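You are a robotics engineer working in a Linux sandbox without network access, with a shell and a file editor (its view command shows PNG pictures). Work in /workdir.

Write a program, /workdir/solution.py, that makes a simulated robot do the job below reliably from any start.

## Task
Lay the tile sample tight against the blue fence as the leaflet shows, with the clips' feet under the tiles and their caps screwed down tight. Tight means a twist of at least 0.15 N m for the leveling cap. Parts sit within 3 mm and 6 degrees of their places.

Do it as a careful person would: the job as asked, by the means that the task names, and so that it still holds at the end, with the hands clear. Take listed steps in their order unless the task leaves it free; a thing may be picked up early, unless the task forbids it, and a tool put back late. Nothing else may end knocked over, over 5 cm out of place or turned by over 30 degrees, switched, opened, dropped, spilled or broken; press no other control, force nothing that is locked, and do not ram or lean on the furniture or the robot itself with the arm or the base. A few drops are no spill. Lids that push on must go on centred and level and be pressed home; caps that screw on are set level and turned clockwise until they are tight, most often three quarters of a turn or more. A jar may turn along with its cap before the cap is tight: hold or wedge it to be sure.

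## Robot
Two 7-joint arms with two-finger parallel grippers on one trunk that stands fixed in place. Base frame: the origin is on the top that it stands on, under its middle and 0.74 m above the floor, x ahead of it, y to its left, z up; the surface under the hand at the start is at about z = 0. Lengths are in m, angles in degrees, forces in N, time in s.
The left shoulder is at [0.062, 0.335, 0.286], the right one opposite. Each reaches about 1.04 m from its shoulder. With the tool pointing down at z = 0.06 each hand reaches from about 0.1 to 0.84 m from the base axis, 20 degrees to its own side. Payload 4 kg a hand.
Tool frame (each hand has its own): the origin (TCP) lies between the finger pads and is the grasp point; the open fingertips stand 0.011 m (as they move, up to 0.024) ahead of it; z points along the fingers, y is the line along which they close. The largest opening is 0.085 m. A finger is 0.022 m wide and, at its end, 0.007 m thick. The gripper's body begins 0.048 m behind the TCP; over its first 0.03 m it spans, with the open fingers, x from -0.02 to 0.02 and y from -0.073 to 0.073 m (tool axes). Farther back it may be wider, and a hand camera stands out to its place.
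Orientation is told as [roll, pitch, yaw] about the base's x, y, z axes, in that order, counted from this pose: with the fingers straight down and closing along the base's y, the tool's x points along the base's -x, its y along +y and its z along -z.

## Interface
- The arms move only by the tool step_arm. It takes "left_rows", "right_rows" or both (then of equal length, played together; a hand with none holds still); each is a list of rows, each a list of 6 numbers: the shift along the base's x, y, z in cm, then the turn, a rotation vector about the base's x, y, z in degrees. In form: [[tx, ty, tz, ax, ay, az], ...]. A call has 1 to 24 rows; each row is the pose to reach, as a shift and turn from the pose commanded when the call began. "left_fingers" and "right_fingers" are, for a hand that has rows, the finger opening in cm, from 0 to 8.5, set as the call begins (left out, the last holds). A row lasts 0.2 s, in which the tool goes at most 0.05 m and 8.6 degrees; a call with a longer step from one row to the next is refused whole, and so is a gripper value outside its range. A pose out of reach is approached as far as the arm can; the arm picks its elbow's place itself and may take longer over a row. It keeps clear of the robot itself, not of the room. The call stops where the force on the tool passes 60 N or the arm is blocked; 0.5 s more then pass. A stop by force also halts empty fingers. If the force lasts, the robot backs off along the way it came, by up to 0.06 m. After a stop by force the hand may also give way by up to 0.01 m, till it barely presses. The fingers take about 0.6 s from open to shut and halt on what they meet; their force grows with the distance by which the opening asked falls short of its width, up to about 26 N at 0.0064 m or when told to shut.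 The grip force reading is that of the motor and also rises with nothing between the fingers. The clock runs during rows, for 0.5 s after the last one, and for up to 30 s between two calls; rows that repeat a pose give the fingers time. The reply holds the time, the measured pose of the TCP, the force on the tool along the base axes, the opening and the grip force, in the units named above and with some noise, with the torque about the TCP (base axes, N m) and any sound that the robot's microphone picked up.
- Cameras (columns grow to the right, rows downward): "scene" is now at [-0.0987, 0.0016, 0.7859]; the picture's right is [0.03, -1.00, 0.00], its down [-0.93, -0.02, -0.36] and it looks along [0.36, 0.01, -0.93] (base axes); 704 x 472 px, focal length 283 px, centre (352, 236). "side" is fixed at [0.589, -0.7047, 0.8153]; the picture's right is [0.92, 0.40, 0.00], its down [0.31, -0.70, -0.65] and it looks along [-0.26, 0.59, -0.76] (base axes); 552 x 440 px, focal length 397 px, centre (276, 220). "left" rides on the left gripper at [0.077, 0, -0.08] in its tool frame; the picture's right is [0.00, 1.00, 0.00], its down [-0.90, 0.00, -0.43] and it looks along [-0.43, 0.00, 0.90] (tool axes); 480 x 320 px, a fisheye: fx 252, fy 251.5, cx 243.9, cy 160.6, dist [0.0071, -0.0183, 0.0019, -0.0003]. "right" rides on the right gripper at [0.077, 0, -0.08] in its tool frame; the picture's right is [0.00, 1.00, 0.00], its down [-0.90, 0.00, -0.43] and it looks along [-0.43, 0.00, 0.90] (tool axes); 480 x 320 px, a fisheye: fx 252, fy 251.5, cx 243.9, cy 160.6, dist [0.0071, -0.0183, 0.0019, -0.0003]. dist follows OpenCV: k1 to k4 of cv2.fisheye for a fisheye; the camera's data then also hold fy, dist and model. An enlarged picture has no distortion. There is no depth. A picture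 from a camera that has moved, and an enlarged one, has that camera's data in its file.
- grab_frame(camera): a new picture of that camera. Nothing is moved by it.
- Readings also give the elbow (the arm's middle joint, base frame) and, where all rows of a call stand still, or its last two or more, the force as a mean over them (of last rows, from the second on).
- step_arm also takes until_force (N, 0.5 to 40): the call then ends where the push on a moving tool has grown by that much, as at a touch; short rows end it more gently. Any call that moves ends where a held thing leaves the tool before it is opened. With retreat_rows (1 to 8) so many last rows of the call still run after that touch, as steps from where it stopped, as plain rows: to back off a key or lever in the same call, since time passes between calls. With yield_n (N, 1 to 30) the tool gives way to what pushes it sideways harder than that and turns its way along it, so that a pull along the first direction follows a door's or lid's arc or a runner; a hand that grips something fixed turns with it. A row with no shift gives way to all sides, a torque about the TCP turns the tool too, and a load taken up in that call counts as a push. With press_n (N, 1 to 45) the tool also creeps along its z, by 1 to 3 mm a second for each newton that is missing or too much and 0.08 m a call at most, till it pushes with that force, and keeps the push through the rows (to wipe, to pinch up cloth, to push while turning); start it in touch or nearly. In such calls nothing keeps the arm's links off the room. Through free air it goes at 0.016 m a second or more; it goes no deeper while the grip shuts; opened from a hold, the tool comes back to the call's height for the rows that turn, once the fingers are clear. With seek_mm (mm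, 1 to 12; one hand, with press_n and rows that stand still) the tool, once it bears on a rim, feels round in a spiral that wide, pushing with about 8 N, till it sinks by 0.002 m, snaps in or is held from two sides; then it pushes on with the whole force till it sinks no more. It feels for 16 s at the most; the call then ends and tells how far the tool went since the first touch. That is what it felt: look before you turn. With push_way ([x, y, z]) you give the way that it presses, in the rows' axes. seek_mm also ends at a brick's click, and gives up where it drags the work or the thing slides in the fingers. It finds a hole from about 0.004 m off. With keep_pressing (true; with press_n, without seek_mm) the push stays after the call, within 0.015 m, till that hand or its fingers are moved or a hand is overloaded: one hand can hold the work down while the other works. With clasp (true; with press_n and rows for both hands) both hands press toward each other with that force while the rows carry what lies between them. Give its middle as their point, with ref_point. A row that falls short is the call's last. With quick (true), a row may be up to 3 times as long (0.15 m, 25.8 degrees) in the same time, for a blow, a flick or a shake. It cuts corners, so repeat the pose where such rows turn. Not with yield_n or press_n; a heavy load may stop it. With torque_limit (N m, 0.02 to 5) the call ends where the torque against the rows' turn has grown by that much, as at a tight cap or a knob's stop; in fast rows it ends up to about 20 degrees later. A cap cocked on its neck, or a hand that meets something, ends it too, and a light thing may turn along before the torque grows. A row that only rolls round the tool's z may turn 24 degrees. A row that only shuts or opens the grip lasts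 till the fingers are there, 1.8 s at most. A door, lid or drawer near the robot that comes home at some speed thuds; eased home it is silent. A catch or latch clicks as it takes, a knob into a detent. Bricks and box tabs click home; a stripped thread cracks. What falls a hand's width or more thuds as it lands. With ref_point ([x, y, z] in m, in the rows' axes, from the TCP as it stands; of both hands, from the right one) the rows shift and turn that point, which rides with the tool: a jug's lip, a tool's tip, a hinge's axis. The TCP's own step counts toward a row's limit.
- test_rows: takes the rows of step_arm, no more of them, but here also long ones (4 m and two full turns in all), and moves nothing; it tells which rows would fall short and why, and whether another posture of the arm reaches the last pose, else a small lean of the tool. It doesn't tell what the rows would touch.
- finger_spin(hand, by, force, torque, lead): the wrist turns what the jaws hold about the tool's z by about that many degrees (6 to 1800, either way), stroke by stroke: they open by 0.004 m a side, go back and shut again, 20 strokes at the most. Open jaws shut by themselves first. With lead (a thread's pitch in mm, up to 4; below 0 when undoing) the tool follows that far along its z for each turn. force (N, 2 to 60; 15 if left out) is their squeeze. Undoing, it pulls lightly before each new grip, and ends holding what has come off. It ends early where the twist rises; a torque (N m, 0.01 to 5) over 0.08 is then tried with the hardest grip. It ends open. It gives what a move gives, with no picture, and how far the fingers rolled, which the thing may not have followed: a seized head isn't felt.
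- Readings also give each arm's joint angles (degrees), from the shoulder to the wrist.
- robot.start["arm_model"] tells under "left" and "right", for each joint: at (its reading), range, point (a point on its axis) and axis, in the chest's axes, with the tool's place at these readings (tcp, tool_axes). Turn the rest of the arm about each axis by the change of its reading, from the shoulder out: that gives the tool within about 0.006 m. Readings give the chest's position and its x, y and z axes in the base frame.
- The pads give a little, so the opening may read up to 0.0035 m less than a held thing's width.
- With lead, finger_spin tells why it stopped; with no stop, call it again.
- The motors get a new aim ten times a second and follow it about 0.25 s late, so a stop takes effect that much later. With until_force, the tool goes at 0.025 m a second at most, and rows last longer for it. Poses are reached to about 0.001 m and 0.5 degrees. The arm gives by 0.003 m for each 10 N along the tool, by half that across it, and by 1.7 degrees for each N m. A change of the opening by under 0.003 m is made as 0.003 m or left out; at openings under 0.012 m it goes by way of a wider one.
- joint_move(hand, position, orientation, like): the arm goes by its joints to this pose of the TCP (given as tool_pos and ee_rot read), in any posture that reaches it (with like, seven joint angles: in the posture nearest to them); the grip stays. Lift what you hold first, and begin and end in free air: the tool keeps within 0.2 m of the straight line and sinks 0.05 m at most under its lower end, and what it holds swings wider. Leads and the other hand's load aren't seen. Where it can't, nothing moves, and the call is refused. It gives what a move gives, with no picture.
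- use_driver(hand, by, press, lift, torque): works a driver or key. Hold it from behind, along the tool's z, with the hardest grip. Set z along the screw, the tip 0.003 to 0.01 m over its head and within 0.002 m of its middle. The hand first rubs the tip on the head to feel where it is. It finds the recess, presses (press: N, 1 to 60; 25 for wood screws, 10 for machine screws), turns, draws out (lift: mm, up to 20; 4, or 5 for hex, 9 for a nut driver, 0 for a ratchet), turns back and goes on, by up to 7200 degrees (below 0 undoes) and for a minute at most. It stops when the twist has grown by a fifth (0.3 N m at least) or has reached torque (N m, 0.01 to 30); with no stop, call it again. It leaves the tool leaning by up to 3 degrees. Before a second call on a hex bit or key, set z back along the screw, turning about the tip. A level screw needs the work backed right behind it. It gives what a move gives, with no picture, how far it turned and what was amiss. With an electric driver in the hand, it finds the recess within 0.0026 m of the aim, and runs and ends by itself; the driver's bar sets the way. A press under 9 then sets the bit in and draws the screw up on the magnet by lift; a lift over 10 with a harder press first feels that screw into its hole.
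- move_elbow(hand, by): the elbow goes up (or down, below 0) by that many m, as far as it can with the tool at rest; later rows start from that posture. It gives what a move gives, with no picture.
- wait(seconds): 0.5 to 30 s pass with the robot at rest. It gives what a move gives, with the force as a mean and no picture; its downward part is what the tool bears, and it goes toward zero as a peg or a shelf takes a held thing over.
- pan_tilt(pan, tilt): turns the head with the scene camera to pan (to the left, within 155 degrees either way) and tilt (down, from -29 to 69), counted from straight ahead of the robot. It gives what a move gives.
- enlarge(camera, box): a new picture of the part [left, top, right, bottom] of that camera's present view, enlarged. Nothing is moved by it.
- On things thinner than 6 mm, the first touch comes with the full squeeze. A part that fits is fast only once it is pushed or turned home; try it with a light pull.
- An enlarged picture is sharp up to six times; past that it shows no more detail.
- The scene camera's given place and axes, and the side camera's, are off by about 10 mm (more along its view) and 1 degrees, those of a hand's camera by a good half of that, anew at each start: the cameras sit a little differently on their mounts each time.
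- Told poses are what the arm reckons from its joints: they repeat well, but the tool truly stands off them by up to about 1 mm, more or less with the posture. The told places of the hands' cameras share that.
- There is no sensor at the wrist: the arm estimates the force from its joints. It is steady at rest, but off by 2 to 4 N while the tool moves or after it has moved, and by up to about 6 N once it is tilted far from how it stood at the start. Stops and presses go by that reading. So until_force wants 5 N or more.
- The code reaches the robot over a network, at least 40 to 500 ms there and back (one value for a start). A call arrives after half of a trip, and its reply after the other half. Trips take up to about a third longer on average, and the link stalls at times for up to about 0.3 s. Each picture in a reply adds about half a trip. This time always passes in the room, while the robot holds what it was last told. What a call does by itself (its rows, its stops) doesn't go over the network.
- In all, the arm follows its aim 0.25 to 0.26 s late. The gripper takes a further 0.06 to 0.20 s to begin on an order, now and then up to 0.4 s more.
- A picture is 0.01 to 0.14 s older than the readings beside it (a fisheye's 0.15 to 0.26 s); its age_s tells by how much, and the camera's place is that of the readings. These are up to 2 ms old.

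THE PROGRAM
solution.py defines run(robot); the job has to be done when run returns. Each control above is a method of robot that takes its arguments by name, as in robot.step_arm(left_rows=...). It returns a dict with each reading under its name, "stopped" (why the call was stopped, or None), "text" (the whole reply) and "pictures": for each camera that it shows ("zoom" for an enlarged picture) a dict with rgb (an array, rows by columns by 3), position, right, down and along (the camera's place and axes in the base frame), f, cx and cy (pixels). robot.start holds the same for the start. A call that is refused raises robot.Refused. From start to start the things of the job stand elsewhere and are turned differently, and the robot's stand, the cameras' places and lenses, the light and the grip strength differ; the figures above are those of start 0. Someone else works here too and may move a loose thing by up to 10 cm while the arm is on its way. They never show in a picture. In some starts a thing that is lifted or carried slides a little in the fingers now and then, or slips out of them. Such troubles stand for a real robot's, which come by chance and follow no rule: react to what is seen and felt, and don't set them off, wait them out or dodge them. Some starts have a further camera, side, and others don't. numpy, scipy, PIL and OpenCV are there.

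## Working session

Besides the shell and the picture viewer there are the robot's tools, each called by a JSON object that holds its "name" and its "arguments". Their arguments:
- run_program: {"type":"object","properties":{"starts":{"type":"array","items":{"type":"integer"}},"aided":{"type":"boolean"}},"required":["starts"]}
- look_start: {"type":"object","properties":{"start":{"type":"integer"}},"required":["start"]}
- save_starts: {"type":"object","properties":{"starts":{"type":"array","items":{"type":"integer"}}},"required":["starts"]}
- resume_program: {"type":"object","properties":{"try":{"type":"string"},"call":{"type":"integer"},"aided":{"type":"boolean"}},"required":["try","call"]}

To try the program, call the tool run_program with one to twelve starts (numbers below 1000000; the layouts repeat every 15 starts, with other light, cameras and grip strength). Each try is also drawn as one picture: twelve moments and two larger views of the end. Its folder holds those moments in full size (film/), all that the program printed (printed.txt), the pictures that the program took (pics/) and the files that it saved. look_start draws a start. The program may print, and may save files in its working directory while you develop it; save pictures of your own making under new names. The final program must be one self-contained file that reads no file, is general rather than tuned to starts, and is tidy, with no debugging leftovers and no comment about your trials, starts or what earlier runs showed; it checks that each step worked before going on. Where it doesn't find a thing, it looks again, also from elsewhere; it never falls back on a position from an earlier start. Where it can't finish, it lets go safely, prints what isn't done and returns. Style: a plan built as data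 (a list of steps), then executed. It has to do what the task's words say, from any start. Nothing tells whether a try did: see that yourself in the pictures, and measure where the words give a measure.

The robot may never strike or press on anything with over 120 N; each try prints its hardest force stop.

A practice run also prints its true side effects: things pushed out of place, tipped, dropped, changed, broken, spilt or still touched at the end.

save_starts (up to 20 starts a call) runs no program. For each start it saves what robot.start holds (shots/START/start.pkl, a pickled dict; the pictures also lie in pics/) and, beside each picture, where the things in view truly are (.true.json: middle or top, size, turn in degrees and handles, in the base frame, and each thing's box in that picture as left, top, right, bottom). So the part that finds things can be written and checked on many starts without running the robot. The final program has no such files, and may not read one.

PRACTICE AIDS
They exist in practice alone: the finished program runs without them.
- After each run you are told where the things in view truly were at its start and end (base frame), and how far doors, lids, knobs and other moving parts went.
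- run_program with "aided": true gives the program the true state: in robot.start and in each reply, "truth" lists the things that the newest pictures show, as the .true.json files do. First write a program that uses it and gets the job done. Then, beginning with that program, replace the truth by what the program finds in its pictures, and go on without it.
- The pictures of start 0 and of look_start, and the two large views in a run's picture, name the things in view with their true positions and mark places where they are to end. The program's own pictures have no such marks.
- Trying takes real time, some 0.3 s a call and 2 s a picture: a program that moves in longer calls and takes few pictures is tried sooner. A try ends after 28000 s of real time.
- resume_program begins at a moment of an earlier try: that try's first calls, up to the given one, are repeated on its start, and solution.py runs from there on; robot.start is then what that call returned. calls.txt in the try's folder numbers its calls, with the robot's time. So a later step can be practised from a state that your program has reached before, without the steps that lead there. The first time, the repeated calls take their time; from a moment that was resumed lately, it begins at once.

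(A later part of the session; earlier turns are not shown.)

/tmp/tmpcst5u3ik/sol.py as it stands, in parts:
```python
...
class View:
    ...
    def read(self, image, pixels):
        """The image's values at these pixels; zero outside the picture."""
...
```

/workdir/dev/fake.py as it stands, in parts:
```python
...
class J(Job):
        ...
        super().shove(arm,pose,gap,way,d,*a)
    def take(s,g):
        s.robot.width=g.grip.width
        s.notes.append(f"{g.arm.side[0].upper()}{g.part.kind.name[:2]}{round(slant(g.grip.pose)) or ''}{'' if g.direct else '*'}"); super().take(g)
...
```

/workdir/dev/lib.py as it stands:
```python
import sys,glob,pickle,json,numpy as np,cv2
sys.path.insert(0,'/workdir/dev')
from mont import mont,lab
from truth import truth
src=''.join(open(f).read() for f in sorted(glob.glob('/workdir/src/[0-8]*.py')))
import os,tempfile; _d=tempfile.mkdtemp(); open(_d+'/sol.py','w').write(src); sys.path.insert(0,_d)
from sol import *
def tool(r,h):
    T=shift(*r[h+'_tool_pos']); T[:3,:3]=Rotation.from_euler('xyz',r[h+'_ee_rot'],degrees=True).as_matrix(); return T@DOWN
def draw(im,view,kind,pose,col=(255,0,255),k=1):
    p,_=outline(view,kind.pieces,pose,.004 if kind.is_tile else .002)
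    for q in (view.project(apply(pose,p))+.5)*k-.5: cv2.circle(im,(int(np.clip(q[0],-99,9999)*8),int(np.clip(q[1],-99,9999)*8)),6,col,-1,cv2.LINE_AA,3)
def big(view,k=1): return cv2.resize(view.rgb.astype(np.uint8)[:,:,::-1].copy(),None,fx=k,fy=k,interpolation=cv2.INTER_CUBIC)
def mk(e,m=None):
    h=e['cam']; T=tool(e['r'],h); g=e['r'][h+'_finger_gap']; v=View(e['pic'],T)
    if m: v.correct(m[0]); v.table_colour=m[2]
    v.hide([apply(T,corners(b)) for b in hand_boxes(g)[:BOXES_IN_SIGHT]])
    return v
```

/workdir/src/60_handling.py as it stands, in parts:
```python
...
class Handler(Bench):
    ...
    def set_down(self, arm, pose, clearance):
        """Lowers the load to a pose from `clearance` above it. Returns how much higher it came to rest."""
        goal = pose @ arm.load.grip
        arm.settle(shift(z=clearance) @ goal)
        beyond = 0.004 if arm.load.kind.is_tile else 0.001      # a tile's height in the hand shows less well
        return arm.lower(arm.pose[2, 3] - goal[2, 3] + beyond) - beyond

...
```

```bash
cd /workdir && cat src/60_handling.py; cat src/80_run.py
```

```text
# --------------------------------------------------------------------------- taking and carrying

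STROKE = 230.0              # one turn of the wrist on a cap
STAND_OFF = 0.006           # fingers that are to push a tile come down this far from it
PUSHING_GAPS = (WIDE_OPEN, 0.020)       # for a tile's long side and for its end
CLIP_RUN = 0.024            # a clip is set down this far out from its place
LYING = 100.0               # how far a clip or cap on its side is tipped
SAFE_LEAN = {CLIP: 14.0, CAP: 25.0}     # let go at this lean, it rights itself
TIME_TO_GRIP = 4.0          # seconds from the last look at a part till the fingers have it
MOST_LEAN = 48.0            # of the tool, as it sets a part down

# Where a toppled part can be pinched: a point, the width there, and whether along the part's axis.
HOLDS = {CLIP: [*(((0, 0, z), CLIP.width, False) for z in (0.024, 0.030, 0.036)),
                *(((x, 0, 0.00115), 0.0023, True) for x in (-0.018, 0.018))],
         CAP: [*(((0, 0, z), CAP.width, False) for z in (0.018, 0.022)),
               ((0, 0, 0.002), 0.0352, False), ((0, 0, 0.014), 0.028, True)]}


@dataclass(eq=False)
class Grip:
    """A way to hold a part."""
    pose: np.ndarray        # of the tool, in the part's frame
    width: float
    opening: float
    drawback: float


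def slant(grip):
    """The angle between the tool's pose on a part and a plain grip from above."""
    return np.degrees(np.arccos(np.clip(-grip[..., 2, 2], -1, 1)))


def leaning_pad(gap, tilt):
    """The tool's pose, leaning about the line of closing, and points on a finger's pad in that pose."""
    pose, tip = turn(y=tilt) @ DOWN, fingertip(gap)
    return pose, apply(pose, filled((-0.011, 0.011), (0, 0), (tip - 0.037, tip), 0.001))


def grip_pose(kind, yaw, tilt, offset=0.0):
    """The tool's pose that brings the pads onto an upright part."""
    pose, pad = leaning_pad(kind.width, tilt)
    z = max(kind.grip_height - pad[:, 2].mean(), kind.collar - pad[:, 2].min())
    touching = pad[pad[:, 2] + z < kind.size[2]]
    return turn(z=yaw) @ shift(offset - touching[:, 0].mean(), 0, z) @ pose


def upright_grips(kind):
    tilts = (0, 12, -12, 24, -24, 34, -34, 44, -44)
    if kind.is_tile:
        ways = itertools.product((90, -90), tilts, (0, 0.015, -0.015, 0.03, -0.03), (0, 0.009))
    else:
        ways = itertools.product(range(0, 360, 15), tilts, [0], (0, 0.009))
    return [Grip(grip_pose(kind, yaw, tilt, offset), kind.width, kind.opening - narrower,
                 (tilt / 25) ** 2 + abs(tilt) / 40 + 30 * abs(offset) + 50 * narrower
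                 + 0.4 * abs(np.sin(np.radians(yaw))) * (kind is CLIP))
            for yaw, tilt, offset, narrower in ways]


GRIPS = {kind: upright_grips(kind) for kind in KINDS}


def rests(kind, grip, gap, spare=0.0):
    """Yields the poses in which a grip lets a part be set on the table: upright, leaning, on its side."""
    about, hand = np.cross(-grip[:3, 2], UP), apply(grip, extremes(gap))
    for angle in [0.0] if kind.is_tile else [0.0, SAFE_LEAN[kind] / 2, SAFE_LEAN[kind], LYING]:
        pose = kind.grounded(turn(*about / max(np.linalg.norm(about), 1e-9) * angle))
        if kind.is_tile or lean(pose @ grip) < MOST_LEAN and apply(pose, hand)[:, 2].min() > spare - 0.001:
            yield pose


def toppled_grips(part):
    """Yields the grips on a clip or cap that lies on its side or its head. Those that can right it are best."""
    kind, axis, on_head = part.kind, part.pose[:3, 2], part.pose[2, 2] < -0.8
    surface, ground = np.vstack([kind.hull, kind.cloud]), apply(part.pose, kind.hull)[:, 2].min()
    for (point, width, lengthwise), tilt in itertools.product(HOLDS[kind], range(-56, 57, 8)):
        if on_head:
            lines = [] if lengthwise else apply(placed(part.pose, 0), lathe((1.0, 0.0), sides=12))
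        else:
            lines = np.outer([1, -1], axis if lengthwise else np.cross(UP, axis))
        hold, (pose, pad) = shift(*apply(part.pose, point)), leaning_pad(width, tilt)
        depths = {min(depth, hold[2, 3] - ground - 0.0015) for depth in (0.010, 0.0055, 0.003)}
        for closing, depth in itertools.product(lines, (d for d in depths if d > 0.002)):
            hold[:3, :3] = Rotation.align_vectors([closing, UP], [[0, 1, 0], UP], [1e6, 1])[0].as_matrix()
            z = -depth - pad[:, 2].min()
            grip = inv(part.pose) @ hold @ shift(-pad[abs(pad[:, 2] + z) < 0.001, 0].mean(), 0, z) @ pose
            points = apply(inv(grip), surface)
            if box_distance(points[abs(points[:, 1]) > width / 2 + 0.0015], hand_boxes(width)).min(initial=1) < 0.002:
                continue
            onward = min(((lean(rest @ grip) / 25) ** 2 + lean(rest) / 6 for rest in rests(kind, grip, width, 0.002)),
                         default=np.inf)
            for room in (0.020, 0.011):
                yield Grip(grip, width, width + room, (tilt / 25) ** 2 + onward + 0.004 / depth + 0.01 / room)


def grips_on(part):
    if part.stands:
        return GRIPS[part.kind]
    if part.kind.is_tile or part.pose[2, 2] > 0.8:
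        return [replace(grip, pose=shift(z=up) @ grip.pose, drawback=grip.drawback + 300 * up)
                for grip in GRIPS[part.kind] for up in (0.0, 0.0025, 0.005)]
    return list(toppled_grips(part))


def pushing_poses(gap):
    """Tool poses that touch a tile's edge with the fingers' sides, each with its drawback.

    Their frame lies under the middle of that edge, with x pointing away from the tile."""
    for yaw, tilt in itertools.product((0, 180), (0, 12, -12, 24, -24, 34, -34)):
        pose, pad = leaning_pad(gap, tilt)
        pose, pad = turn(z=yaw) @ pose, apply(turn(z=yaw), pad)
        z = 0.003 - pad[:, 2].min()
        yield shift(-pad[pad[:, 2] + z <= GREEN.size[2], 0].min(), 0, z) @ pose, (tilt / 20) ** 2 + abs(tilt) / 30


def letting_go(kind):
    """The opening that lets a part go."""
    return kind.width + (0.007 if kind.is_tile else 0.011)


def landings(place):
    """Where a part may be set down on its way to its place, as (pose on the board, drawback) pairs."""
    if place.kind is CAP:
        return [(flat(place.x, place.y, THREAD_START, yaw), 0.0) for yaw in range(0, 360, 15)]
    shifts = [(CLIP_RUN, 0.0)] if place.kind is CLIP else [(x, 0.004) for x in (0.016, 0.023, 0.030, 0.036)]
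    return [(shift(x, y) @ place.pose @ turn(z=yaw), 5 * x) for x, y in shifts for yaw in (0, 180)]


def circling(pose, axis, angle, step=22.0, sink=0.0):
    """The poses that turn the tool round the plumb line through a point. Only a plain roll may be fast."""
    rolls = lean(pose) < 2.0 and np.linalg.norm(pose[:2, 3] - axis[:2]) < 0.002
    n = int(np.ceil(abs(angle) / (step if rolls else min(step, 8.0))))
    return [shift(*axis[:2], -sink * i / n) @ turn(z=angle * i / n) @ shift(*-axis[:2]) @ pose for i in range(1, n + 1)]


def turned(start, pose):
    """How far a pose has turned clockwise from another; it may also have sprung back a little."""
    return (heading(start) - heading(pose) + 10) % 360 - 10


def stroke_strain(side, poses):
    """How far each pose is from having the wrist wound up for a clockwise stroke."""
    return abs(Posture(side, poses).joints[:, 6] + SIDES[side] * STROKE / 2) / 20


@dataclass
class Grasp:
    arm: Arm
    part: Part
    grip: Grip
    direct: bool            # whether the part can go to its place in this grip

    @property
    def pose(self):
        return self.part.pose @ self.grip.pose

    @property
    def way_out(self):
        return -self.pose[:3, 2] if self.part.stands else UP

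    def above(self, height):
        return raised(self.pose, height, self.grip.opening, way=self.way_out)


class Handler(Bench):
    """Takes parts from the table and carries them."""

    def landing_costs(self, arm, place, grips):
        """For each tool pose on the part (rows), the cost of each landing (columns)."""
        poses, drawbacks = zip(*landings(place))
        tools = arm.board @ np.array(poses)[None] @ np.array(grips)[:, None]
        costs = Posture(arm.side, tools).strain + (stroke_strain(arm.side, tools) if place.kind is CAP else 0)
        return costs.reshape(len(grips), -1) + drawbacks

    def landing(self, arm, place, grip):
        """The part's best free landing in this grip, or None."""
        costs = self.landing_costs(arm, place, [grip])[0]
        obstacles, gap = self.obstacles(arm), letting_go(place.kind)
        for i in np.argsort(costs)[:min(8, np.isfinite(costs).sum())]:
            pose = arm.board @ landings(place)[i][0]
            if place.kind is CAP:
                free = self.can_screw(arm, place, pose @ grip)
            else:
                run = shift(*(arm.board @ place.pose - pose)[:3, 3] * (place.kind is CLIP))
                free = (all(obstacles.can_descend(pose @ grip, opening) for opening in (gap, place.kind.width))
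                        and obstacles.room([run @ pose @ grip], gap) >= 0)
            if free:
                return pose
        return None

    def can_screw(self, arm, place, pose):
        """Whether the hand can come down on a cap in this pose and make a whole stroke from it."""
        obstacles, gap = self.obstacles(arm, [place, Place(CLIP, place.x, place.y, BED_TOP)]), letting_go(CAP)
        path = circling(pose, apply(arm.board, place.pose[:3, 3]), -STROKE)
        return (Posture(arm.side, path).is_smooth() and obstacles.can_descend(pose, gap)
                and obstacles.room(path, gap) >= 0)

    def choose(self, parts, place=None):
        """The easiest way to take one of these parts, or None. One that brings it to the place comes first."""
        options = []
        for part in parts:
            grips = grips_on(part)
            poses, drawbacks = np.reshape([g.pose for g in grips], (-1, 4, 4)), [g.drawback for g in grips]
            for arm in self.arms if grips else []:
                costs = self.effort(arm, part.pose @ poses) + drawbacks
                options += [(cost + 3.5, Grasp(arm, part, grip, False)) for cost, grip in zip(costs, grips)]
                if place:
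                    costs += self.landing_costs(arm, place, poses).min(1)
                    options += [(cost, Grasp(arm, part, grip, True)) for cost, grip in zip(costs, grips)
                                if slant(grip.pose) < (13 if part.kind is CAP else 25)]
        obstacles = functools.cache(lambda arm, part: self.obstacles(arm, [part]))
        can_land = functools.cache(lambda arm, grip: self.landing(arm, place, grip.pose) is not None)
        for _, grasp in sorted((o for o in options if np.isfinite(o[0])), key=lambda option: option[0]):
            if (obstacles(grasp.arm, grasp.part).can_descend(grasp.pose, grasp.grip.opening, grasp.way_out)
                    and (not grasp.direct or can_land(grasp.arm, grasp.grip))):
                return grasp
        return None

    def shove(self, arm, pose, gap, way, distance, overshoot=0.0, force=22):
        """Comes down beside a tile, pushes it along `way` with the fingers' sides, and backs off."""
        self.travel(arm, shift(z=0.012) @ pose, gap)
        if arm.lower(arm.pose[2, 3] - pose[2, 3]) > 0.003:
            raise Setback("the fingers came down on a tile")
        arm.bear(way * (distance + overshoot - way @ (arm.pose - pose)[:3, 3]), 0.003, until_force=force)
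        arm.bear(way * (min(0.0, distance - way @ (arm.aim - pose)[:3, 3]) - 0.004), 0.005)

    def rakes(self, part):
        """Yields the free ways to push a loose tile to where a hand can take it."""
        kind, options = part.kind, []
        for yaw, distance in itertools.product((0, 90, 180, 270), (0.04, 0.08, 0.12)):
            edge = part.pose @ turn(z=yaw) @ shift(kind.size[yaw // 90 % 2] / 2 + STAND_OFF)
            gap, way = PUSHING_GAPS[yaw // 90 % 2], -edge[:3, 0]
            ends = shift(*way * distance) @ part.pose @ np.array([g.pose for g in GRIPS[kind] if g.drawback < 0.01])
            after = min(Posture(arm.side, ends).strain.min() for arm in self.arms)
            options += [(after + 3 * distance + drawback, arm, edge @ pose, gap, way, distance, ends)
                        for arm in self.arms for pose, drawback in pushing_poses(gap)]
        obstacles = functools.cache(lambda arm: self.obstacles(arm, [part]))
        for arm, pose, gap, way, distance, ends in self.by_ease(options):
            path = straight(pose, shift(*way * (distance + STAND_OFF)) @ pose, 0.015)
            swept = np.vstack([part.cloud + way * d for d in spread(0.01, distance, 0.01)])
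            if (obstacles(arm).tree.query(swept)[0].min() > 0.008 and within(self.outline_of_table(), swept).min() > 0
                    and not on_board(self.board, swept)
                    and obstacles(arm).can_descend(pose, gap) and Posture(arm.side, path).is_smooth()
                    and obstacles(arm).room(path, gap) >= 0
                    and any(obstacles(other).can_descend(end, kind.opening) for other in self.arms for end in ends)):
                yield arm, pose, gap, way, distance

    def rake(self, part):
        """Pushes a tile that no hand can take to where one can. False if there is no way to."""
        for confirmed in (False, True):
            arm, pose, gap, way, distance = next(self.rakes(part), [None] * 5) if part.kind.is_tile else [None] * 5
            if arm is None:
                return confirmed
            if not confirmed:
                self.travel(arm, raised(pose, HOVER + 0.02, gap, way=-pose[:3, 2]), gap)
                if part not in self.look(arm, part):
                    raise self.lose(part, "is no longer where it was")
        self.shove(arm, pose, gap, way, distance + STAND_OFF)
        part.pose = shift(*way * distance) @ part.pose
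        arm.rise()
        return True

    def approach(self, place):
        """Brings a hand over a part for this place, and returns the grasp that its camera confirms."""
        kind, seen, looker = place.kind, [], None
        for _ in range(10):
            if place in self.laid:
                raise Setback(f"the {kind.name} is at its place already")
            parts = [part for part in self.loose if part.kind is kind and part.stands]
            grasp = self.choose(parts, place)
            if grasp is None:
                if not (self.tidy() or any(self.rake(part) for part in parts)):
                    self.search(kind, self.count(kind) + 1)
                continue
            arm, part, hover = grasp.arm, grasp.part, grasp.above(HOVER)
            if (arm is looker and part in seen and apart(arm.pose, hover) < 0.03
                    and np.linalg.norm(turn_vector(hover @ inv(arm.pose))) < 35):
                return grasp
            self.travel(arm, hover, grasp.grip.opening)
            seen, looker = self.look(arm, part), arm
            if part not in seen:
                self.loose = [other for other in self.loose if other is not part]
                self.take_stock(part.middle)
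        raise Setback(f"no {kind.name} stays in sight")

    def take(self, grasp):
        """Looks at a part once more from just above it, grips it and lifts it."""
        arm, part, kind, grip = grasp.arm, grasp.part, grasp.part.kind, grasp.grip
        hover, clear = grasp.above(HOVER), min(HOVER, part.cloud[:, 2].max() + 0.006)
        arm.way_out = grasp.way_out
        arm.follow(straight(arm.pose, hover) + straight(hover, grasp.above(clear), 0.02), grip.opening)
        arm.wait_till(part.time - TIME_TO_GRIP)
        view = arm.close_view(part).without(p for p in self.parts(arm.board) if p.kind is kind and p is not part)
        part.advance(view.time)
        doubt = 0.004 if part.drift is None else 0.008
        result = fit([view], kind, part.pose, doubt=doubt)
        if result.agreement < 0.45 or apart(result.pose, part.pose) > 1.25 * doubt:
            raise self.lose(part, "is no longer where it was")
        part.pose = placed(part.pose, result.pose[:3, 3]) if kind is CAP and lean(part.pose) < 30 else result.pose
        part.advance(view.time + TIME_TO_GRIP)
        if apart(arm.pose, grasp.above(clear)) > 0.001:
            arm.settle(grasp.above(clear))
        if arm.lower(arm.pose[2, 3] - grasp.pose[2, 3]) > 0.003:
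            raise self.lose(part, "has something beside it that the fingers met")
        arm.wait_till(part.time - 0.5)
        part.advance(arm.time + 0.5)
        arm.fingers(0)
        hold = inv(part.pose) @ arm.pose
        if abs(arm.gap - grip.width) > min(0.003, grip.width / 2):
            raise self.lose(part, "isn't between the fingers as it should be")
        closing = hold[:3, 1]       # along this line the fingers have centred it
        arm.load = Load(kind, shift(*closing * (closing @ (grip.pose - hold)[:3, 3])) @ hold, arm.gap)
        self.loose.remove(part)
        arm.rise()

    def fetch(self, place):
        """Takes a part in a grip that can bring it to this place. Returns the arm and the landing."""
        for _ in range(3):
            grasp = self.approach(place)
            self.take(grasp)
            landing = self.landing(grasp.arm, place, grasp.arm.load.grip) if grasp.direct else None
            if landing is not None:
                return grasp.arm, landing
            self.put_aside(grasp.arm)
        raise Setback(f"no grip brings the {place.kind.name} to its place")

    def carry(self, arm, pose, aside=0.0):
        """Carries the load to above a pose and measures how it lies in the hand. Returns the picture."""
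        load = arm.load
        hover = raised(pose @ load.grip, CRUISE, arm.gap, load)
        self.travel(arm, shift(*-aside * hover[:3, 0] * [1, 1, 0]) @ hover)
        held = arm.held()
        view = arm.close_view(held)
        if load.kind is CAP:
            self.hide_laid(view, arm, [CAP])
        x, y, z = view.carrier[:3, :3].T
        spins = load.kind is CLIP       # it turns easily about its stem

        def fitted(slide, pitch):
            freedoms = [np.r_[slide * x, 0, 0, 0], np.r_[0.0007 * y, 0, 0, 0], np.r_[slide * z / 2, 0, 0, 0],
                        np.r_[0, 0, 0, pitch * y], np.r_[0, 0, 0, 16.0 * spins * held.pose[:3, 2]]]
            return fit([view], load.kind, held.pose, np.array(freedoms), doubt=0.003 + max(slide, 0.003 * spins))

        firm, slid = fitted(0.0006, 0.3), fitted(0.006, 8.0)
        result = firm if firm.agreement >= max(0.6, slid.agreement - 0.15) else slid
        if result.agreement < 0.6:
            raise Askew(f"the {load.kind.name} lies askew in the hand")
        load.grip = inv(result.pose) @ view.carrier
        if load.kind is CAP and slant(load.grip) < 2.5:
            load.grip = turn(*-tipping(load.grip @ DOWN)) @ load.grip
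        return view

    def set_down(self, arm, pose, clearance):
        """Lowers the load to a pose from `clearance` above it. Returns how much higher it came to rest."""
        goal = pose @ arm.load.grip
        arm.settle(shift(z=clearance) @ goal)
        beyond = 0.004 if arm.load.kind.is_tile else 0.001      # a tile's height in the hand shows less well
        return arm.lower(arm.pose[2, 3] - goal[2, 3] + beyond) - beyond

    def free_spots(self, arm, rest):
        """Yields poses on the table for the load, resting in this way, in which it is easy to take again."""
        kind, grip, place = arm.load.kind, arm.load.grip, self.next_place(arm.load.kind)
        if lean(rest) < 45:
            plain = [g for g in GRIPS[kind] if g.drawback < 0.01][::12 if kind is CAP else 1]
            takers = [(other, g.pose, g.opening) for other in self.arms for g in plain
                      if self.landing(other, place, g.pose) is not None]
        else:
            best = sorted(toppled_grips(Part(kind, rest)), key=lambda g: g.drawback)[:12]
            takers = [(other, rest @ g.pose, g.opening) for other in self.arms for g in best]
        points = [p for p in filled((0.08, 0.60), (-0.52, 0.52), (0, 0), 0.04)
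                  if within(self.outline_of_table(), p) > 0.07 + kind.size[1] / 2 and not on_board(self.board, p, 0.03)]
        spots = np.array([flat(*p, yaw) for p in points for yaw in range(0, 360, 30)])
        onward = [Posture(other.side, spots @ pose).strain + 0.3 * (other is not arm) for other, pose, _ in takers]
        costs = self.effort(arm, spots @ rest @ grip) + np.min(onward, axis=0, initial=9.0)
        obstacles = {other: self.obstacles(other) for other in self.arms}
        runs = spread(0, 0.12 * (kind is CLIP and lean(rest) > 45), 0.03)       # on its side it may creep on
        for spot in spots[np.argsort(costs)[:np.isfinite(costs).sum()]]:
            cloud = np.vstack([apply(spot @ rest @ shift(z=run), kind.cloud) for run in runs])
            cloud[:, 2] = np.maximum(cloud[:, 2], 0)
            if (obstacles[arm].tree.query(cloud)[0].min() > 0.025 and not on_board(self.board, cloud, 0.015)
                    and within(self.outline_of_table(), cloud).min() > 0.03
                    and obstacles[arm].can_descend(shift(z=0.002) @ spot @ rest @ grip, arm.gap + 0.018)
                    and (not takers or any(obstacles[other].can_descend(spot @ pose, opening + 0.01)
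                                           for other, pose, opening in takers))):
                yield spot @ rest

    def put_aside(self, arm):
        """Sets the load down on a free spot of the table, upright if the grip allows it."""
        load, sure = arm.load, True
        for _ in range(3):
            spot = next((spot for rest in rests(load.kind, load.grip, arm.gap)
                         for spot in self.free_spots(arm, rest)), None)
            if spot is None:
                raise Trouble(f"there is no free spot for the {load.kind.name}")
            before = load.grip
            try:
                self.carry(arm, spot)
            except Askew:
                sure = False
            if np.linalg.norm(turn_vector(load.grip @ inv(before))) < 4:
                break
        sure &= abs(self.set_down(arm, spot, 0.025)) < 0.004
        arm.release(min(0.085, arm.gap + 0.018))
        if sure and spot[2, 2] > 0.9999:
            self.loose.append(Part(load.kind, spot))
            return arm.rise()
        self.missing.append(Part(load.kind, spot))
        arm.rise()
        self.find_missing()

    def meet(self, part):
        """A way to take a stray part, or None. One that is on the move is met where it will be."""
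        now = max(arm.time for arm in self.arms)
        for delay in (0,) if part.drift is None else (22, 34, 46, 58):
            part.advance(now + delay)
            grasp = self.choose([part])
            if grasp or part.drift is None:
                return grasp
        part.advance(now)
        raise self.lose(part, "is on the move where no hand can take it")

    def tidy(self):
        """Takes the parts that lie toppled or on something, and stands them on the table. True if it took any."""
        for turns in range(8):
            strays = sorted((p for p in self.loose if not p.stands), key=lambda p: (p.drift is None, -p.middle[2]))
            grasp = next(filter(None, map(self.meet, strays)), None)
            if grasp is None:
                return turns > 0
            self.travel(grasp.arm, grasp.above(HOVER), grasp.grip.opening)
            self.take(grasp)
            self.put_aside(grasp.arm)
        raise Setback("a part doesn't come to stand")


# ------------------------------------------------------------------------------------- the plan

@dataclass(eq=False)
class Step:
    text: str
    action: object
    place: Place = None


def each(places, text, action):
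    return [Step(text.format(n), action, place) for n, place in enumerate(places, 1)]


PLAN = [
    Step("look over the table", Job.survey),
    *each(FIRST_ROW, "lay green tile {} of the first row", Job.lay_tile),
    *each(FIRST_CLIPS, "slide clip {} under the first row", Job.set_clip),
    *each(MIDDLE_ROW, "lay the cream tile", Job.lay_tile),
    *each(LAST_CLIPS, "slide clip {} under the cream tile", Job.set_clip),
    *each(LAST_ROW, "lay green tile {} of the last row", Job.lay_tile),
    *each(CAPS, "put on cap {} and run it down", Job.put_on_cap),
    *each(CAPS, "screw cap {} tight", Job.tighten),
    Step("check the sample and clear the hands", Job.finish),
]
MOST_SETBACKS = 8       # in one step


def steps_left(job):
    return [step for step in PLAN if step not in job.done]


def carry_out(job, step):
    step.action(job, *[step.place] * (step.place is not None))
    job.done.append(step)


def work(job):
    """Does the steps in their order. After a setback it puts things right, which may undo earlier steps."""
    setbacks, upset = collections.Counter(), False
    while steps_left(job):
        step = steps_left(job)[0]
        try:
            if upset:
                job.recover()
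                upset = False
            else:
                carry_out(job, step)
        except (Setback, job.robot.Refused) as setback:
            print(f'Setback in "{step.text}": {setback}.')
            setbacks[step] += 1
            upset = True
            if setbacks[step] > MOST_SETBACKS:
                raise Trouble("it went wrong too often") from setback


def give_up(job, reason):
    """Says what isn't done, and leaves the hands empty and out of the way."""
    print(f"Giving up: {reason}.")
    print("Not done: " + "; ".join(step.text for step in steps_left(job)) + ".")
        job.let_go()
    for arm in job.arms:
            if arm.load:
                arm.lower(arm.held().cloud[:, 2].min())
                arm.release(min(0.085, arm.gap + 0.01))
            job.park(arm)


def run(robot):
    job = Job(robot)
    try:
        work(job)
    except Exception as reason:
        give_up(job, reason)
    else:
        print("The sample is laid and its caps are tight.")
```

```bash
cd /workdir && python3 - <<'E'
s=open('dev/fake.py').read()
if 'def set_down' not in s:
    s=s.replace("    def take(s,g):","    def set_down(s,*a):\n        super().set_down(*a); return 0.0\n    def take(s,g):")
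    open('dev/fake.py','w').write(s)
E
timeout 560 python3 dev/fake.py "[9,14]"
```

```text
9 0 Rgr Rgr Rcl12 Rcl12 Lcr Lcl12 Lcl12 Lgr12 [lpush12,0.042] Lgr34* Lgr Lca Rca Rca Rca | sim 755 calls 407 jm 0 cpu 28
14 0 Lgr Lgr12 Lcl Lcl Lcr [lpush12,0.029] Lcl12 Lcl Lgr24 Rgr34* Rgr Rca Lca Rca Rca | sim 774 calls 413 jm 0 cpu 29
```

{"name": "run_program", "arguments": {"starts": [305,306,307,308,309]}}

```text
start 305: the program ran to its end; ended at 1448 s after 788 calls; force stops 0; side effects: none; picture: runs/048_start305/film.png
truly, at the start (base frame, m): short green floor tile middle [0.205, 0.286, 0.005], turned -173.0 degrees; short green floor tile middle [0.125, 0.446, 0.005], turned 4.0 degrees; short green floor tile middle [0.326, 0.28, 0.005], turned -98.0 degrees; short green floor tile middle [0.273, 0.465, 0.005], turned -104.0 degrees; long cream floor tile middle [0.482, 0.453, 0.005], turned 124.0 degrees; leveling clip middle [0.123, -0.045, 0.023], turned 91.0 degrees; leveling clip middle [0.191, -0.203, 0.023], turned 94.0 degrees; leveling clip middle [0.162, -0.325, 0.023], turned -128.0 degrees; leveling clip middle [0.327, -0.315, 0.023], turned 177.0 degrees; leveling cap middle [0.271, -0.182, 0.014], turned 66.0 degrees; leveling cap middle [0.347, -0.175, 0.014], turned -32.0 degrees; leveling cap middle [0.465, -0.246, 0.014], turned -63.0 degrees; leveling cap middle [0.397, -0.38, 0.014], turned 18.0 degrees; tile leaflet middle [0.572, 0.092, 0.133], turned -77.0 degrees
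truly, at the end (base frame, m): short green floor tile middle [0.257, 0.113, 0.02], turned 90.0 degrees; short green floor tile middle [0.258, -0.013, 0.02], turned -90.0 degrees; short green floor tile middle [0.363, -0.012, 0.02], turned -90.0 degrees; short green floor tile middle [0.363, 0.113, 0.02], turned 90.0 degrees; long cream floor tile middle [0.311, 0.05, 0.02], turned 90.0 degrees; leveling clip middle [0.337, 0.113, 0.036], turned 89.0 degrees; leveling clip middle [0.337, -0.011, 0.036], turned -90.0 degrees; leveling clip middle [0.285, -0.013, 0.036], turned -93.0 degrees; leveling clip middle [0.284, 0.113, 0.036], turned -93.0 degrees; leveling cap middle [0.285, -0.013, 0.039], turned -97.0 degrees; leveling cap middle [0.337, 0.113, 0.039], turned 26.0 degrees; leveling cap middle [0.284, 0.113, 0.039], turned 141.0 degrees; leveling cap middle [0.337, -0.011, 0.039], turned -132.0 degrees
Setback in "lay green tile 2 of the last row": the green tile is no longer where it was.
Cap 1 is down and holds a twist of 0.26 N m.
Cap 2 is down and holds a twist of 0.27 N m.
Cap 3 is down and holds a twist of 0.25 N m.
Cap 4 is down and holds a twist of 0.27 N m.
The sample is laid and its caps are tight.

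start 306: the program ran to its end; ended at 1481 s after 965 calls; force stops 0; side effects: none; picture: runs/048_start306/film.png
truly, at the start (base frame, m): short green floor tile middle [0.309, 0.423, 0.005], turned 91.0 degrees; short green floor tile middle [0.485, 0.527, 0.005], turned -137.0 degrees; short green floor tile middle [0.615, 0.372, 0.005], turned -113.0 degrees; short green floor tile middle [0.672, 0.612, 0.005], turned 121.0 degrees; long cream floor tile middle [0.75, 0.343, 0.005], turned 37.0 degrees; leveling clip middle [0.179, 0.072, 0.023], turned -55.0 degrees; leveling clip middle [0.054, 0.076, 0.023], turned 109.0 degrees; leveling clip middle [0.103, -0.156, 0.023], turned -82.0 degrees; leveling clip middle [0.086, -0.084, 0.023], turned 139.0 degrees; leveling cap middle [0.298, -0.012, 0.014], turned -173.0 degrees; leveling cap middle [0.277, -0.165, 0.014], turned -141.0 degrees; leveling cap middle [0.266, -0.082, 0.014], turned -75.0 degrees; leveling cap middle [0.023, -0.224, 0.014], turned 27.0 degrees; tile leaflet middle [0.603, -0.053, 0.133], turned -141.0 degrees
truly, at the end (base frame, m): short green floor tile middle [0.315, 0.161, 0.02], turned 45.0 degrees; short green floor tile middle [0.404, 0.25, 0.02], turned 46.0 degrees; short green floor tile middle [0.39, 0.088, 0.02], turned -135.0 degrees; short green floor tile middle [0.478, 0.176, 0.02], turned -135.0 degrees; long cream floor tile middle [0.397, 0.169, 0.02], turned 45.0 degrees; leveling clip middle [0.46, 0.195, 0.036], turned 45.0 degrees; leveling clip middle [0.334, 0.144, 0.036], turned -136.0 degrees; leveling clip middle [0.371, 0.107, 0.036], turned 45.0 degrees; leveling clip middle [0.423, 0.232, 0.036], turned 43.0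 degrees; leveling cap middle [0.46, 0.195, 0.039], turned -37.0 degrees; leveling cap middle [0.423, 0.232, 0.039], turned 77.0 degrees; leveling cap middle [0.371, 0.107, 0.039], turned 118.0 degrees; leveling cap middle [0.334, 0.144, 0.039], turned -20.0 degrees; shirt leaflet middle [0.609, -0.819, 0.133], turned 135.0 degrees
Cap 1 is down and holds a twist of 0.27 N m.
Cap 2 is down and holds a twist of 0.29 N m.
Cap 3 is down and holds a twist of 0.32 N m.
Cap 4 is down and holds a twist of 0.28 N m.
The sample is laid and its caps are tight.

start 307: the program ran to its end; ended at 1104 s after 578 calls; force stops 0; side effects: none; picture: runs/048_start307/film.png
truly, at the start (base frame, m): short green floor tile middle [0.191, 0.423, 0.005], turned -151.0 degrees; short green floor tile middle [0.174, 0.581, 0.005], turned -151.0 degrees; short green floor tile middle [0.343, 0.401, 0.005], turned -89.0 degrees; short green floor tile middle [0.295, 0.572, 0.005], turned -101.0 degrees; long cream floor tile middle [0.501, 0.53, 0.005], turned 109.0 degrees; leveling clip middle [0.141, -0.085, 0.023], turned 15.0 degrees; leveling clip middle [0.13, -0.187, 0.023], turned 95.0 degrees; leveling clip middle [0.31, -0.273, 0.023], turned 146.0 degrees; leveling clip middle [0.246, -0.156, 0.023], turned 94.0 degrees; leveling cap middle [0.192, -0.088, 0.014], turned -90.0 degrees; leveling cap middle [0.373, -0.112, 0.014], turned -2.0 degrees; leveling cap middle [0.326, -0.198, 0.014], turned -54.0 degrees; leveling cap middle [0.239, -0.397, 0.014], turned -96.0 degrees; tile leaflet middle [0.569, 0.131, 0.133], turned -75.0 degrees
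truly, at the end (base frame, m): short green floor tile middle [0.291, 0.147, 0.03], turned 131.0 degrees; short green floor tile middle [0.258, 0.213, 0.02], turned 90.0 degrees; short green floor tile middle [0.363, 0.088, 0.02], turned 90.0 degrees; short green floor tile middle [0.363, 0.213, 0.02], turned -90.0 degrees; long cream floor tile middle [0.311, 0.15, 0.02], turned 90.0 degrees; leveling clip middle [0.337, 0.212, 0.035], turned 90.0 degrees; leveling clip middle [0.284, 0.213, 0.035], turned 90.0 degrees; leveling clip middle [0.284, 0.088, 0.035], turned -90.0 degrees; leveling clip middle [0.337, 0.088, 0.035], turned 90.0 degrees; leveling cap middle [0.192, -0.088, 0.014], turned -90.0 degrees; leveling cap middle [0.373, -0.112, 0.014], turned -2.0 degrees; leveling cap middle [0.326, -0.198, 0.014], turned -54.0 degrees; leveling cap middle [0.239, -0.397, 0.014], turned -96.0 degrees
Setback in "lay green tile 2 of the last row": the green tile slipped out of the fingers.
Giving up: no green tile is to be found where a hand can take it.
Not done: lay green tile 1 of the first row; lay green tile 2 of the first row; slide clip 1 under the first row; slide clip 2 under the first row; lay the cream tile; slide clip 1 under the cream tile; slide clip 2 under the cream tile; lay green tile 1 of the last row; lay green tile 2 of the last row; put on cap 1 and run it down; put on cap 2 and run it down; put on cap 3 and run it down; put on cap 4 and run it down; screw cap 1 tight; screw cap 2 tight; screw cap 3 tight; screw cap 4 tight; check the sample and clear the hands.

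start 308: the program ran to its end; ended at 1313 s after 802 calls; force stops 0; side effects: none; picture: runs/048_start308/film.png
truly, at the start (base frame, m): short green floor tile middle [0.187, 0.371, 0.005], turned 6.0 degrees; short green floor tile middle [0.144, 0.498, 0.005], turned 173.0 degrees; short green floor tile middle [0.317, 0.391, 0.005], turned -94.0 degrees; short green floor tile middle [0.316, 0.637, 0.005], turned 20.0 degrees; long cream floor tile middle [0.407, 0.444, 0.005], turned -100.0 degrees; leveling clip middle [0.319, -0.082, 0.023], turned 110.0 degrees; leveling clip middle [0.124, -0.147, 0.023], turned 88.0 degrees; leveling clip middle [0.291, -0.167, 0.023], turned -95.0 degrees; leveling clip middle [0.186, -0.306, 0.023], turned -40.0 degrees; leveling cap middle [0.395, -0.056, 0.014], turned 144.0 degrees; leveling cap middle [0.47, -0.132, 0.014], turned -72.0 degrees; leveling cap middle [0.388, -0.204, 0.014], turned -142.0 degrees; leveling cap middle [0.369, -0.383, 0.014], turned 151.0 degrees; tile leaflet middle [0.605, 0.239, 0.133], turned -86.0 degrees
truly, at the end (base frame, m): short green floor tile middle [0.258, 0.213, 0.02], turned -90.0 degrees; short green floor tile middle [0.258, 0.088, 0.02], turned 89.0 degrees; short green floor tile middle [0.363, 0.088, 0.02], turned 90.0 degrees; short green floor tile middle [0.363, 0.213, 0.02], turned 90.0 degrees; long cream floor tile middle [0.311, 0.15, 0.02], turned 90.0 degrees; leveling clip middle [0.337, 0.212, 0.036], turned 90.0 degrees; leveling clip middle [0.337, 0.087, 0.036], turned 90.0 degrees; leveling clip middle [0.284, 0.212, 0.036], turned -93.0 degrees; leveling clip middle [0.285, 0.087, 0.036], turned -93.0 degrees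; leveling cap middle [0.337, 0.212, 0.039], turned -142.0 degrees; leveling cap middle [0.337, 0.087, 0.039], turned 107.0 degrees; leveling cap middle [0.285, 0.087, 0.039], turned 76.0 degrees; leveling cap middle [0.284, 0.212, 0.039], turned 12.0 degrees
Cap 1 is down and holds a twist of 0.27 N m.
Cap 2 is down and holds a twist of 0.28 N m.
Cap 3 is down and holds a twist of 0.29 N m.
Cap 4 is down and holds a twist of 0.31 N m.
The sample is laid and its caps are tight.

start 309: the program ran to its end; ended at 1566 s after 866 calls; force stops 0; side effects: none; picture: runs/048_start309/film.png
truly, at the start (base frame, m): short green floor tile middle [0.213, 0.308, 0.005], turned 60.0 degrees; short green floor tile middle [0.127, 0.454, 0.005], turned 161.0 degrees; short green floor tile middle [0.314, 0.296, 0.005], turned -89.0 degrees; short green floor tile middle [0.266, 0.484, 0.005], turned -74.0 degrees; long cream floor tile middle [0.45, 0.415, 0.005], turned -63.0 degrees; leveling clip middle [0.196, -0.152, 0.023], turned 94.0 degrees; leveling clip middle [0.065, -0.204, 0.023], turned 27.0 degrees; leveling clip middle [0.125, -0.152, 0.023], turned -176.0 degrees; leveling clip middle [0.16, -0.331, 0.023], turned 44.0 degrees; leveling cap middle [0.363, -0.208, 0.014], turned -60.0 degrees; leveling cap middle [0.254, -0.193, 0.014], turned 168.0 degrees; leveling cap middle [0.375, -0.332, 0.014], turned 30.0 degrees; leveling cap middle [0.433, -0.425, 0.014], turned -166.0 degrees; tile leaflet middle [0.57, -0.031, 0.133], turned -77.0 degrees
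truly, at the end (base frame, m): short green floor tile middle [0.258, 0.112, 0.02], turned 90.0 degrees; short green floor tile middle [0.258, -0.013, 0.02], turned 91.0 degrees; short green floor tile middle [0.363, -0.013, 0.02], turned 90.0 degrees; short green floor tile middle [0.363, 0.113, 0.02], turned 90.0 degrees; long cream floor tile middle [0.311, 0.05, 0.02], turned 90.0 degrees; leveling clip middle [0.337, 0.113, 0.036], turned 89.0 degrees; leveling clip middle [0.284, 0.113, 0.036], turned -92.0 degrees; leveling clip middle [0.337, -0.012, 0.036], turned -90.0 degrees; leveling clip middle [0.285, -0.013, 0.036], turned 87.0 degrees; leveling cap middle [0.284, 0.113, 0.039], turned 146.0 degrees; leveling cap middle [0.337, 0.113, 0.039], turned -116.0 degrees; leveling cap middle [0.285, -0.013, 0.039], turned -126.0 degrees; leveling cap middle [0.337, -0.012, 0.039], turned 57.0 degrees
Cap 1 is down and holds a twist of 0.28 N m.
Cap 2 is down and holds a twist of 0.27 N m.
Cap 3 is down and holds a twist of 0.27 N m.
Cap 4 is down and holds a twist of 0.31 N m.
The sample is laid and its caps are tight.
```

View /workdir/runs/048_start307/film.png

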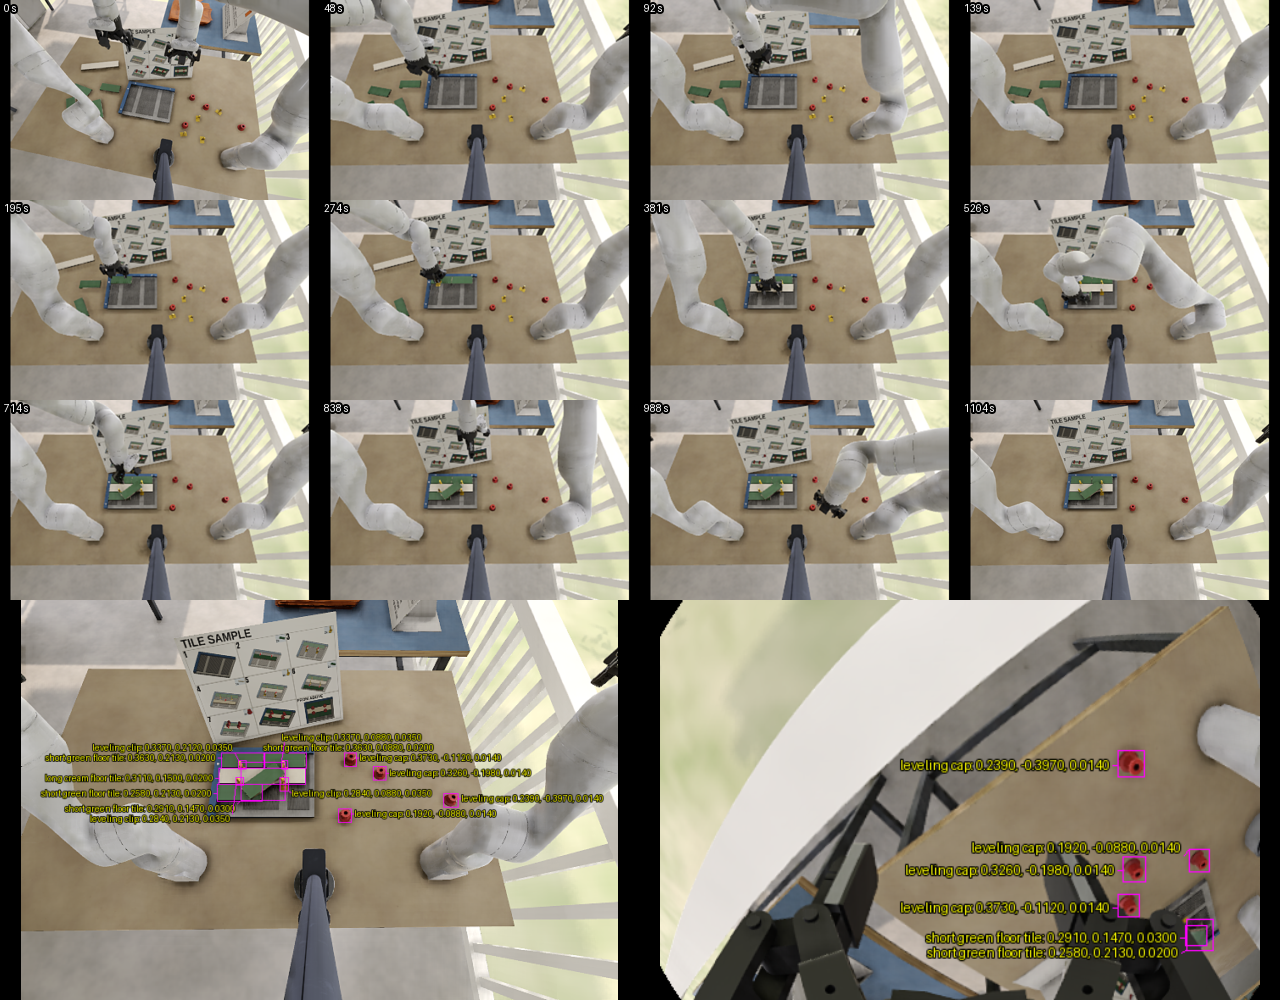

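```bash
cd /workdir && ls runs/048_start307/ runs/048_start307/pics | tail -60; tail -n 330 runs/048_start307/calls.txt | cut -c1-150 | awk 'NR%1==0' | head -150
```

```text
508_left.json
508_left.png
511_left.json
511_left.png
514_left.json
514_left.png
517_left.json
517_left.png
525_right.json
525_right.png
528_right.json
528_right.png
531_right.json
531_right.png
534_right.json
534_right.png
538_right.json
538_right.png
541_right.json
541_right.png
546_right.json
546_right.png
552_right.json
552_right.png
559_left.json
559_left.png
565_right.json
565_right.png
568_right.json
568_right.png
572_right.json
572_right.png
577_left.json
577_left.png
582_right.json
582_right.png
587_left.json
587_left.png
590_left.json
590_left.png
594_left.json
594_left.png
599_left.json
599_left.png
605_right.json
605_right.png
608_right.json
608_right.png
612_scene.json
612_scene.png
613_zoom.json
613_zoom.png
616_left.json
616_left.png
619_left.json
619_left.png
622_left.json
622_left.png
625_left.json
625_left.png
249 460.0 s step_arm
250 461.1 s step_arm
251 462.5 s step_arm
252 463.8 s step_arm
253 466.3 s step_arm
254 467.8 s step_arm
255 469.5 s step_arm
256 469.9 s test_rows
257 471.3 s step_arm
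258 471.7 s enlarge
259 472.6 s test_rows
260 476.8 s step_arm
261 477.2 s grab_frame
262 480.0 s step_arm
263 480.5 s grab_frame
264 482.3 s step_arm
265 484.3 s step_arm
266 486.2 s step_arm
267 487.1 s test_rows
268 491.5 s step_arm
269 492.1 s grab_frame
270 494.0 s step_arm
271 496.1 s step_arm
272 497.2 s step_arm
273 498.6 s step_arm
274 500.9 s step_arm
275 502.6 s step_arm
276 503.1 s test_rows
277 508.8 s step_arm
278 511.7 s step_arm
279 512.1 s test_rows
280 517.9 s step_arm
281 520.3 s step_arm
282 521.8 s step_arm
283 525.8 s step_arm
284 527.1 s step_arm
285 528.8 s step_arm
286 529.3 s test_rows
287 533.5 s step_arm
288 535.3 s step_arm
289 537.2 s step_arm
290 538.5 s step_arm
291 540.2 s step_arm
292 540.7 s test_rows
293 544.4 s step_arm
294 544.8 s grab_frame
295 545.5 s test_rows
296 551.4 s step_arm
297 553.1 s step_arm
298 553.5 s test_rows
299 557.8 s step_arm
300 558.3 s grab_frame
301 561.1 s step_arm
302 561.5 s grab_frame
303 563.3 s step_arm
304 565.3 s step_arm
305 567.2 s step_arm
306 568.1 s test_rows
307 572.2 s step_arm
308 573.5 s step_arm
309 574.8 s step_arm
310 575.4 s test_rows
311 577.5 s step_arm
312 577.9 s grab_frame
313 579.7 s test_rows
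314 581.4 s step_arm
315 581.8 s grab_frame
316 582.6 s test_rows
317 587.7 s step_arm
318 588.1 s grab_frame
319 588.8 s test_rows
320 594.4 s step_arm
321 597.8 s step_arm
322 598.3 s grab_frame
323 600.0 s test_rows
324 605.8 s step_arm
325 610.0 s step_arm
326 611.4 s pan_tilt
327 611.8 s grab_frame
328 612.4 s enlarge
329 618.8 s test_rows
330 622.9 s step_arm
331 623.3 s grab_frame
332 625.3 s test_rows
333 626.8 s step_arm
334 627.2 s grab_frame
335 627.8 s test_rows
336 633.6 s step_arm
337 634.0 s grab_frame
338 634.8 s test_rows
339 637.1 s step_arm
340 637.4 s grab_frame
341 639.5 s test_rows
342 641.2 s step_arm
343 641.6 s grab_frame
344 643.3 s test_rows
345 645.0 s step_arm
346 645.4 s grab_frame
347 646.2 s test_rows
348 651.9 s step_arm
349 653.5 s step_arm
350 653.9 s grab_frame
351 654.5 s test_rows
352 656.9 s step_arm
353 657.3 s grab_frame
354 659.1 s test_rows
355 663.7 s step_arm
356 664.1 s grab_frame
357 665.3 s test_rows
358 667.9 s step_arm
359 668.3 s test_rows
360 671.5 s step_arm
361 672.0 s grab_frame
362 673.4 s test_rows
363 676.4 s step_arm
364 677.8 s pan_tilt
365 678.3 s grab_frame
366 678.9 s enlarge
367 686.3 s test_rows
368 690.4 s step_arm
369 690.8 s grab_frame
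370 692.5 s test_rows
371 694.1 s step_arm
372 694.6 s grab_frame
373 695.4 s test_rows
374 701.1 s step_arm
375 701.6 s grab_frame
376 702.4 s test_rows
377 704.8 s step_arm
378 705.1 s grab_frame
379 708.3 s move_elbow
380 708.7 s test_rows
381 710.5 s step_arm
382 710.9 s grab_frame
383 712.4 s test_rows
384 714.2 s step_arm
385 714.6 s grab_frame
386 715.3 s test_rows
387 721.2 s step_arm
388 722.7 s step_arm
389 723.1 s grab_frame
390 723.8 s test_rows
391 726.1 s step_arm
392 726.5 s grab_frame
393 728.3 s test_rows
394 733.0 s step_arm
395 733.5 s grab_frame
396 734.6 s test_rows
397 737.0 s step_arm
398 737.5 s test_rows
```

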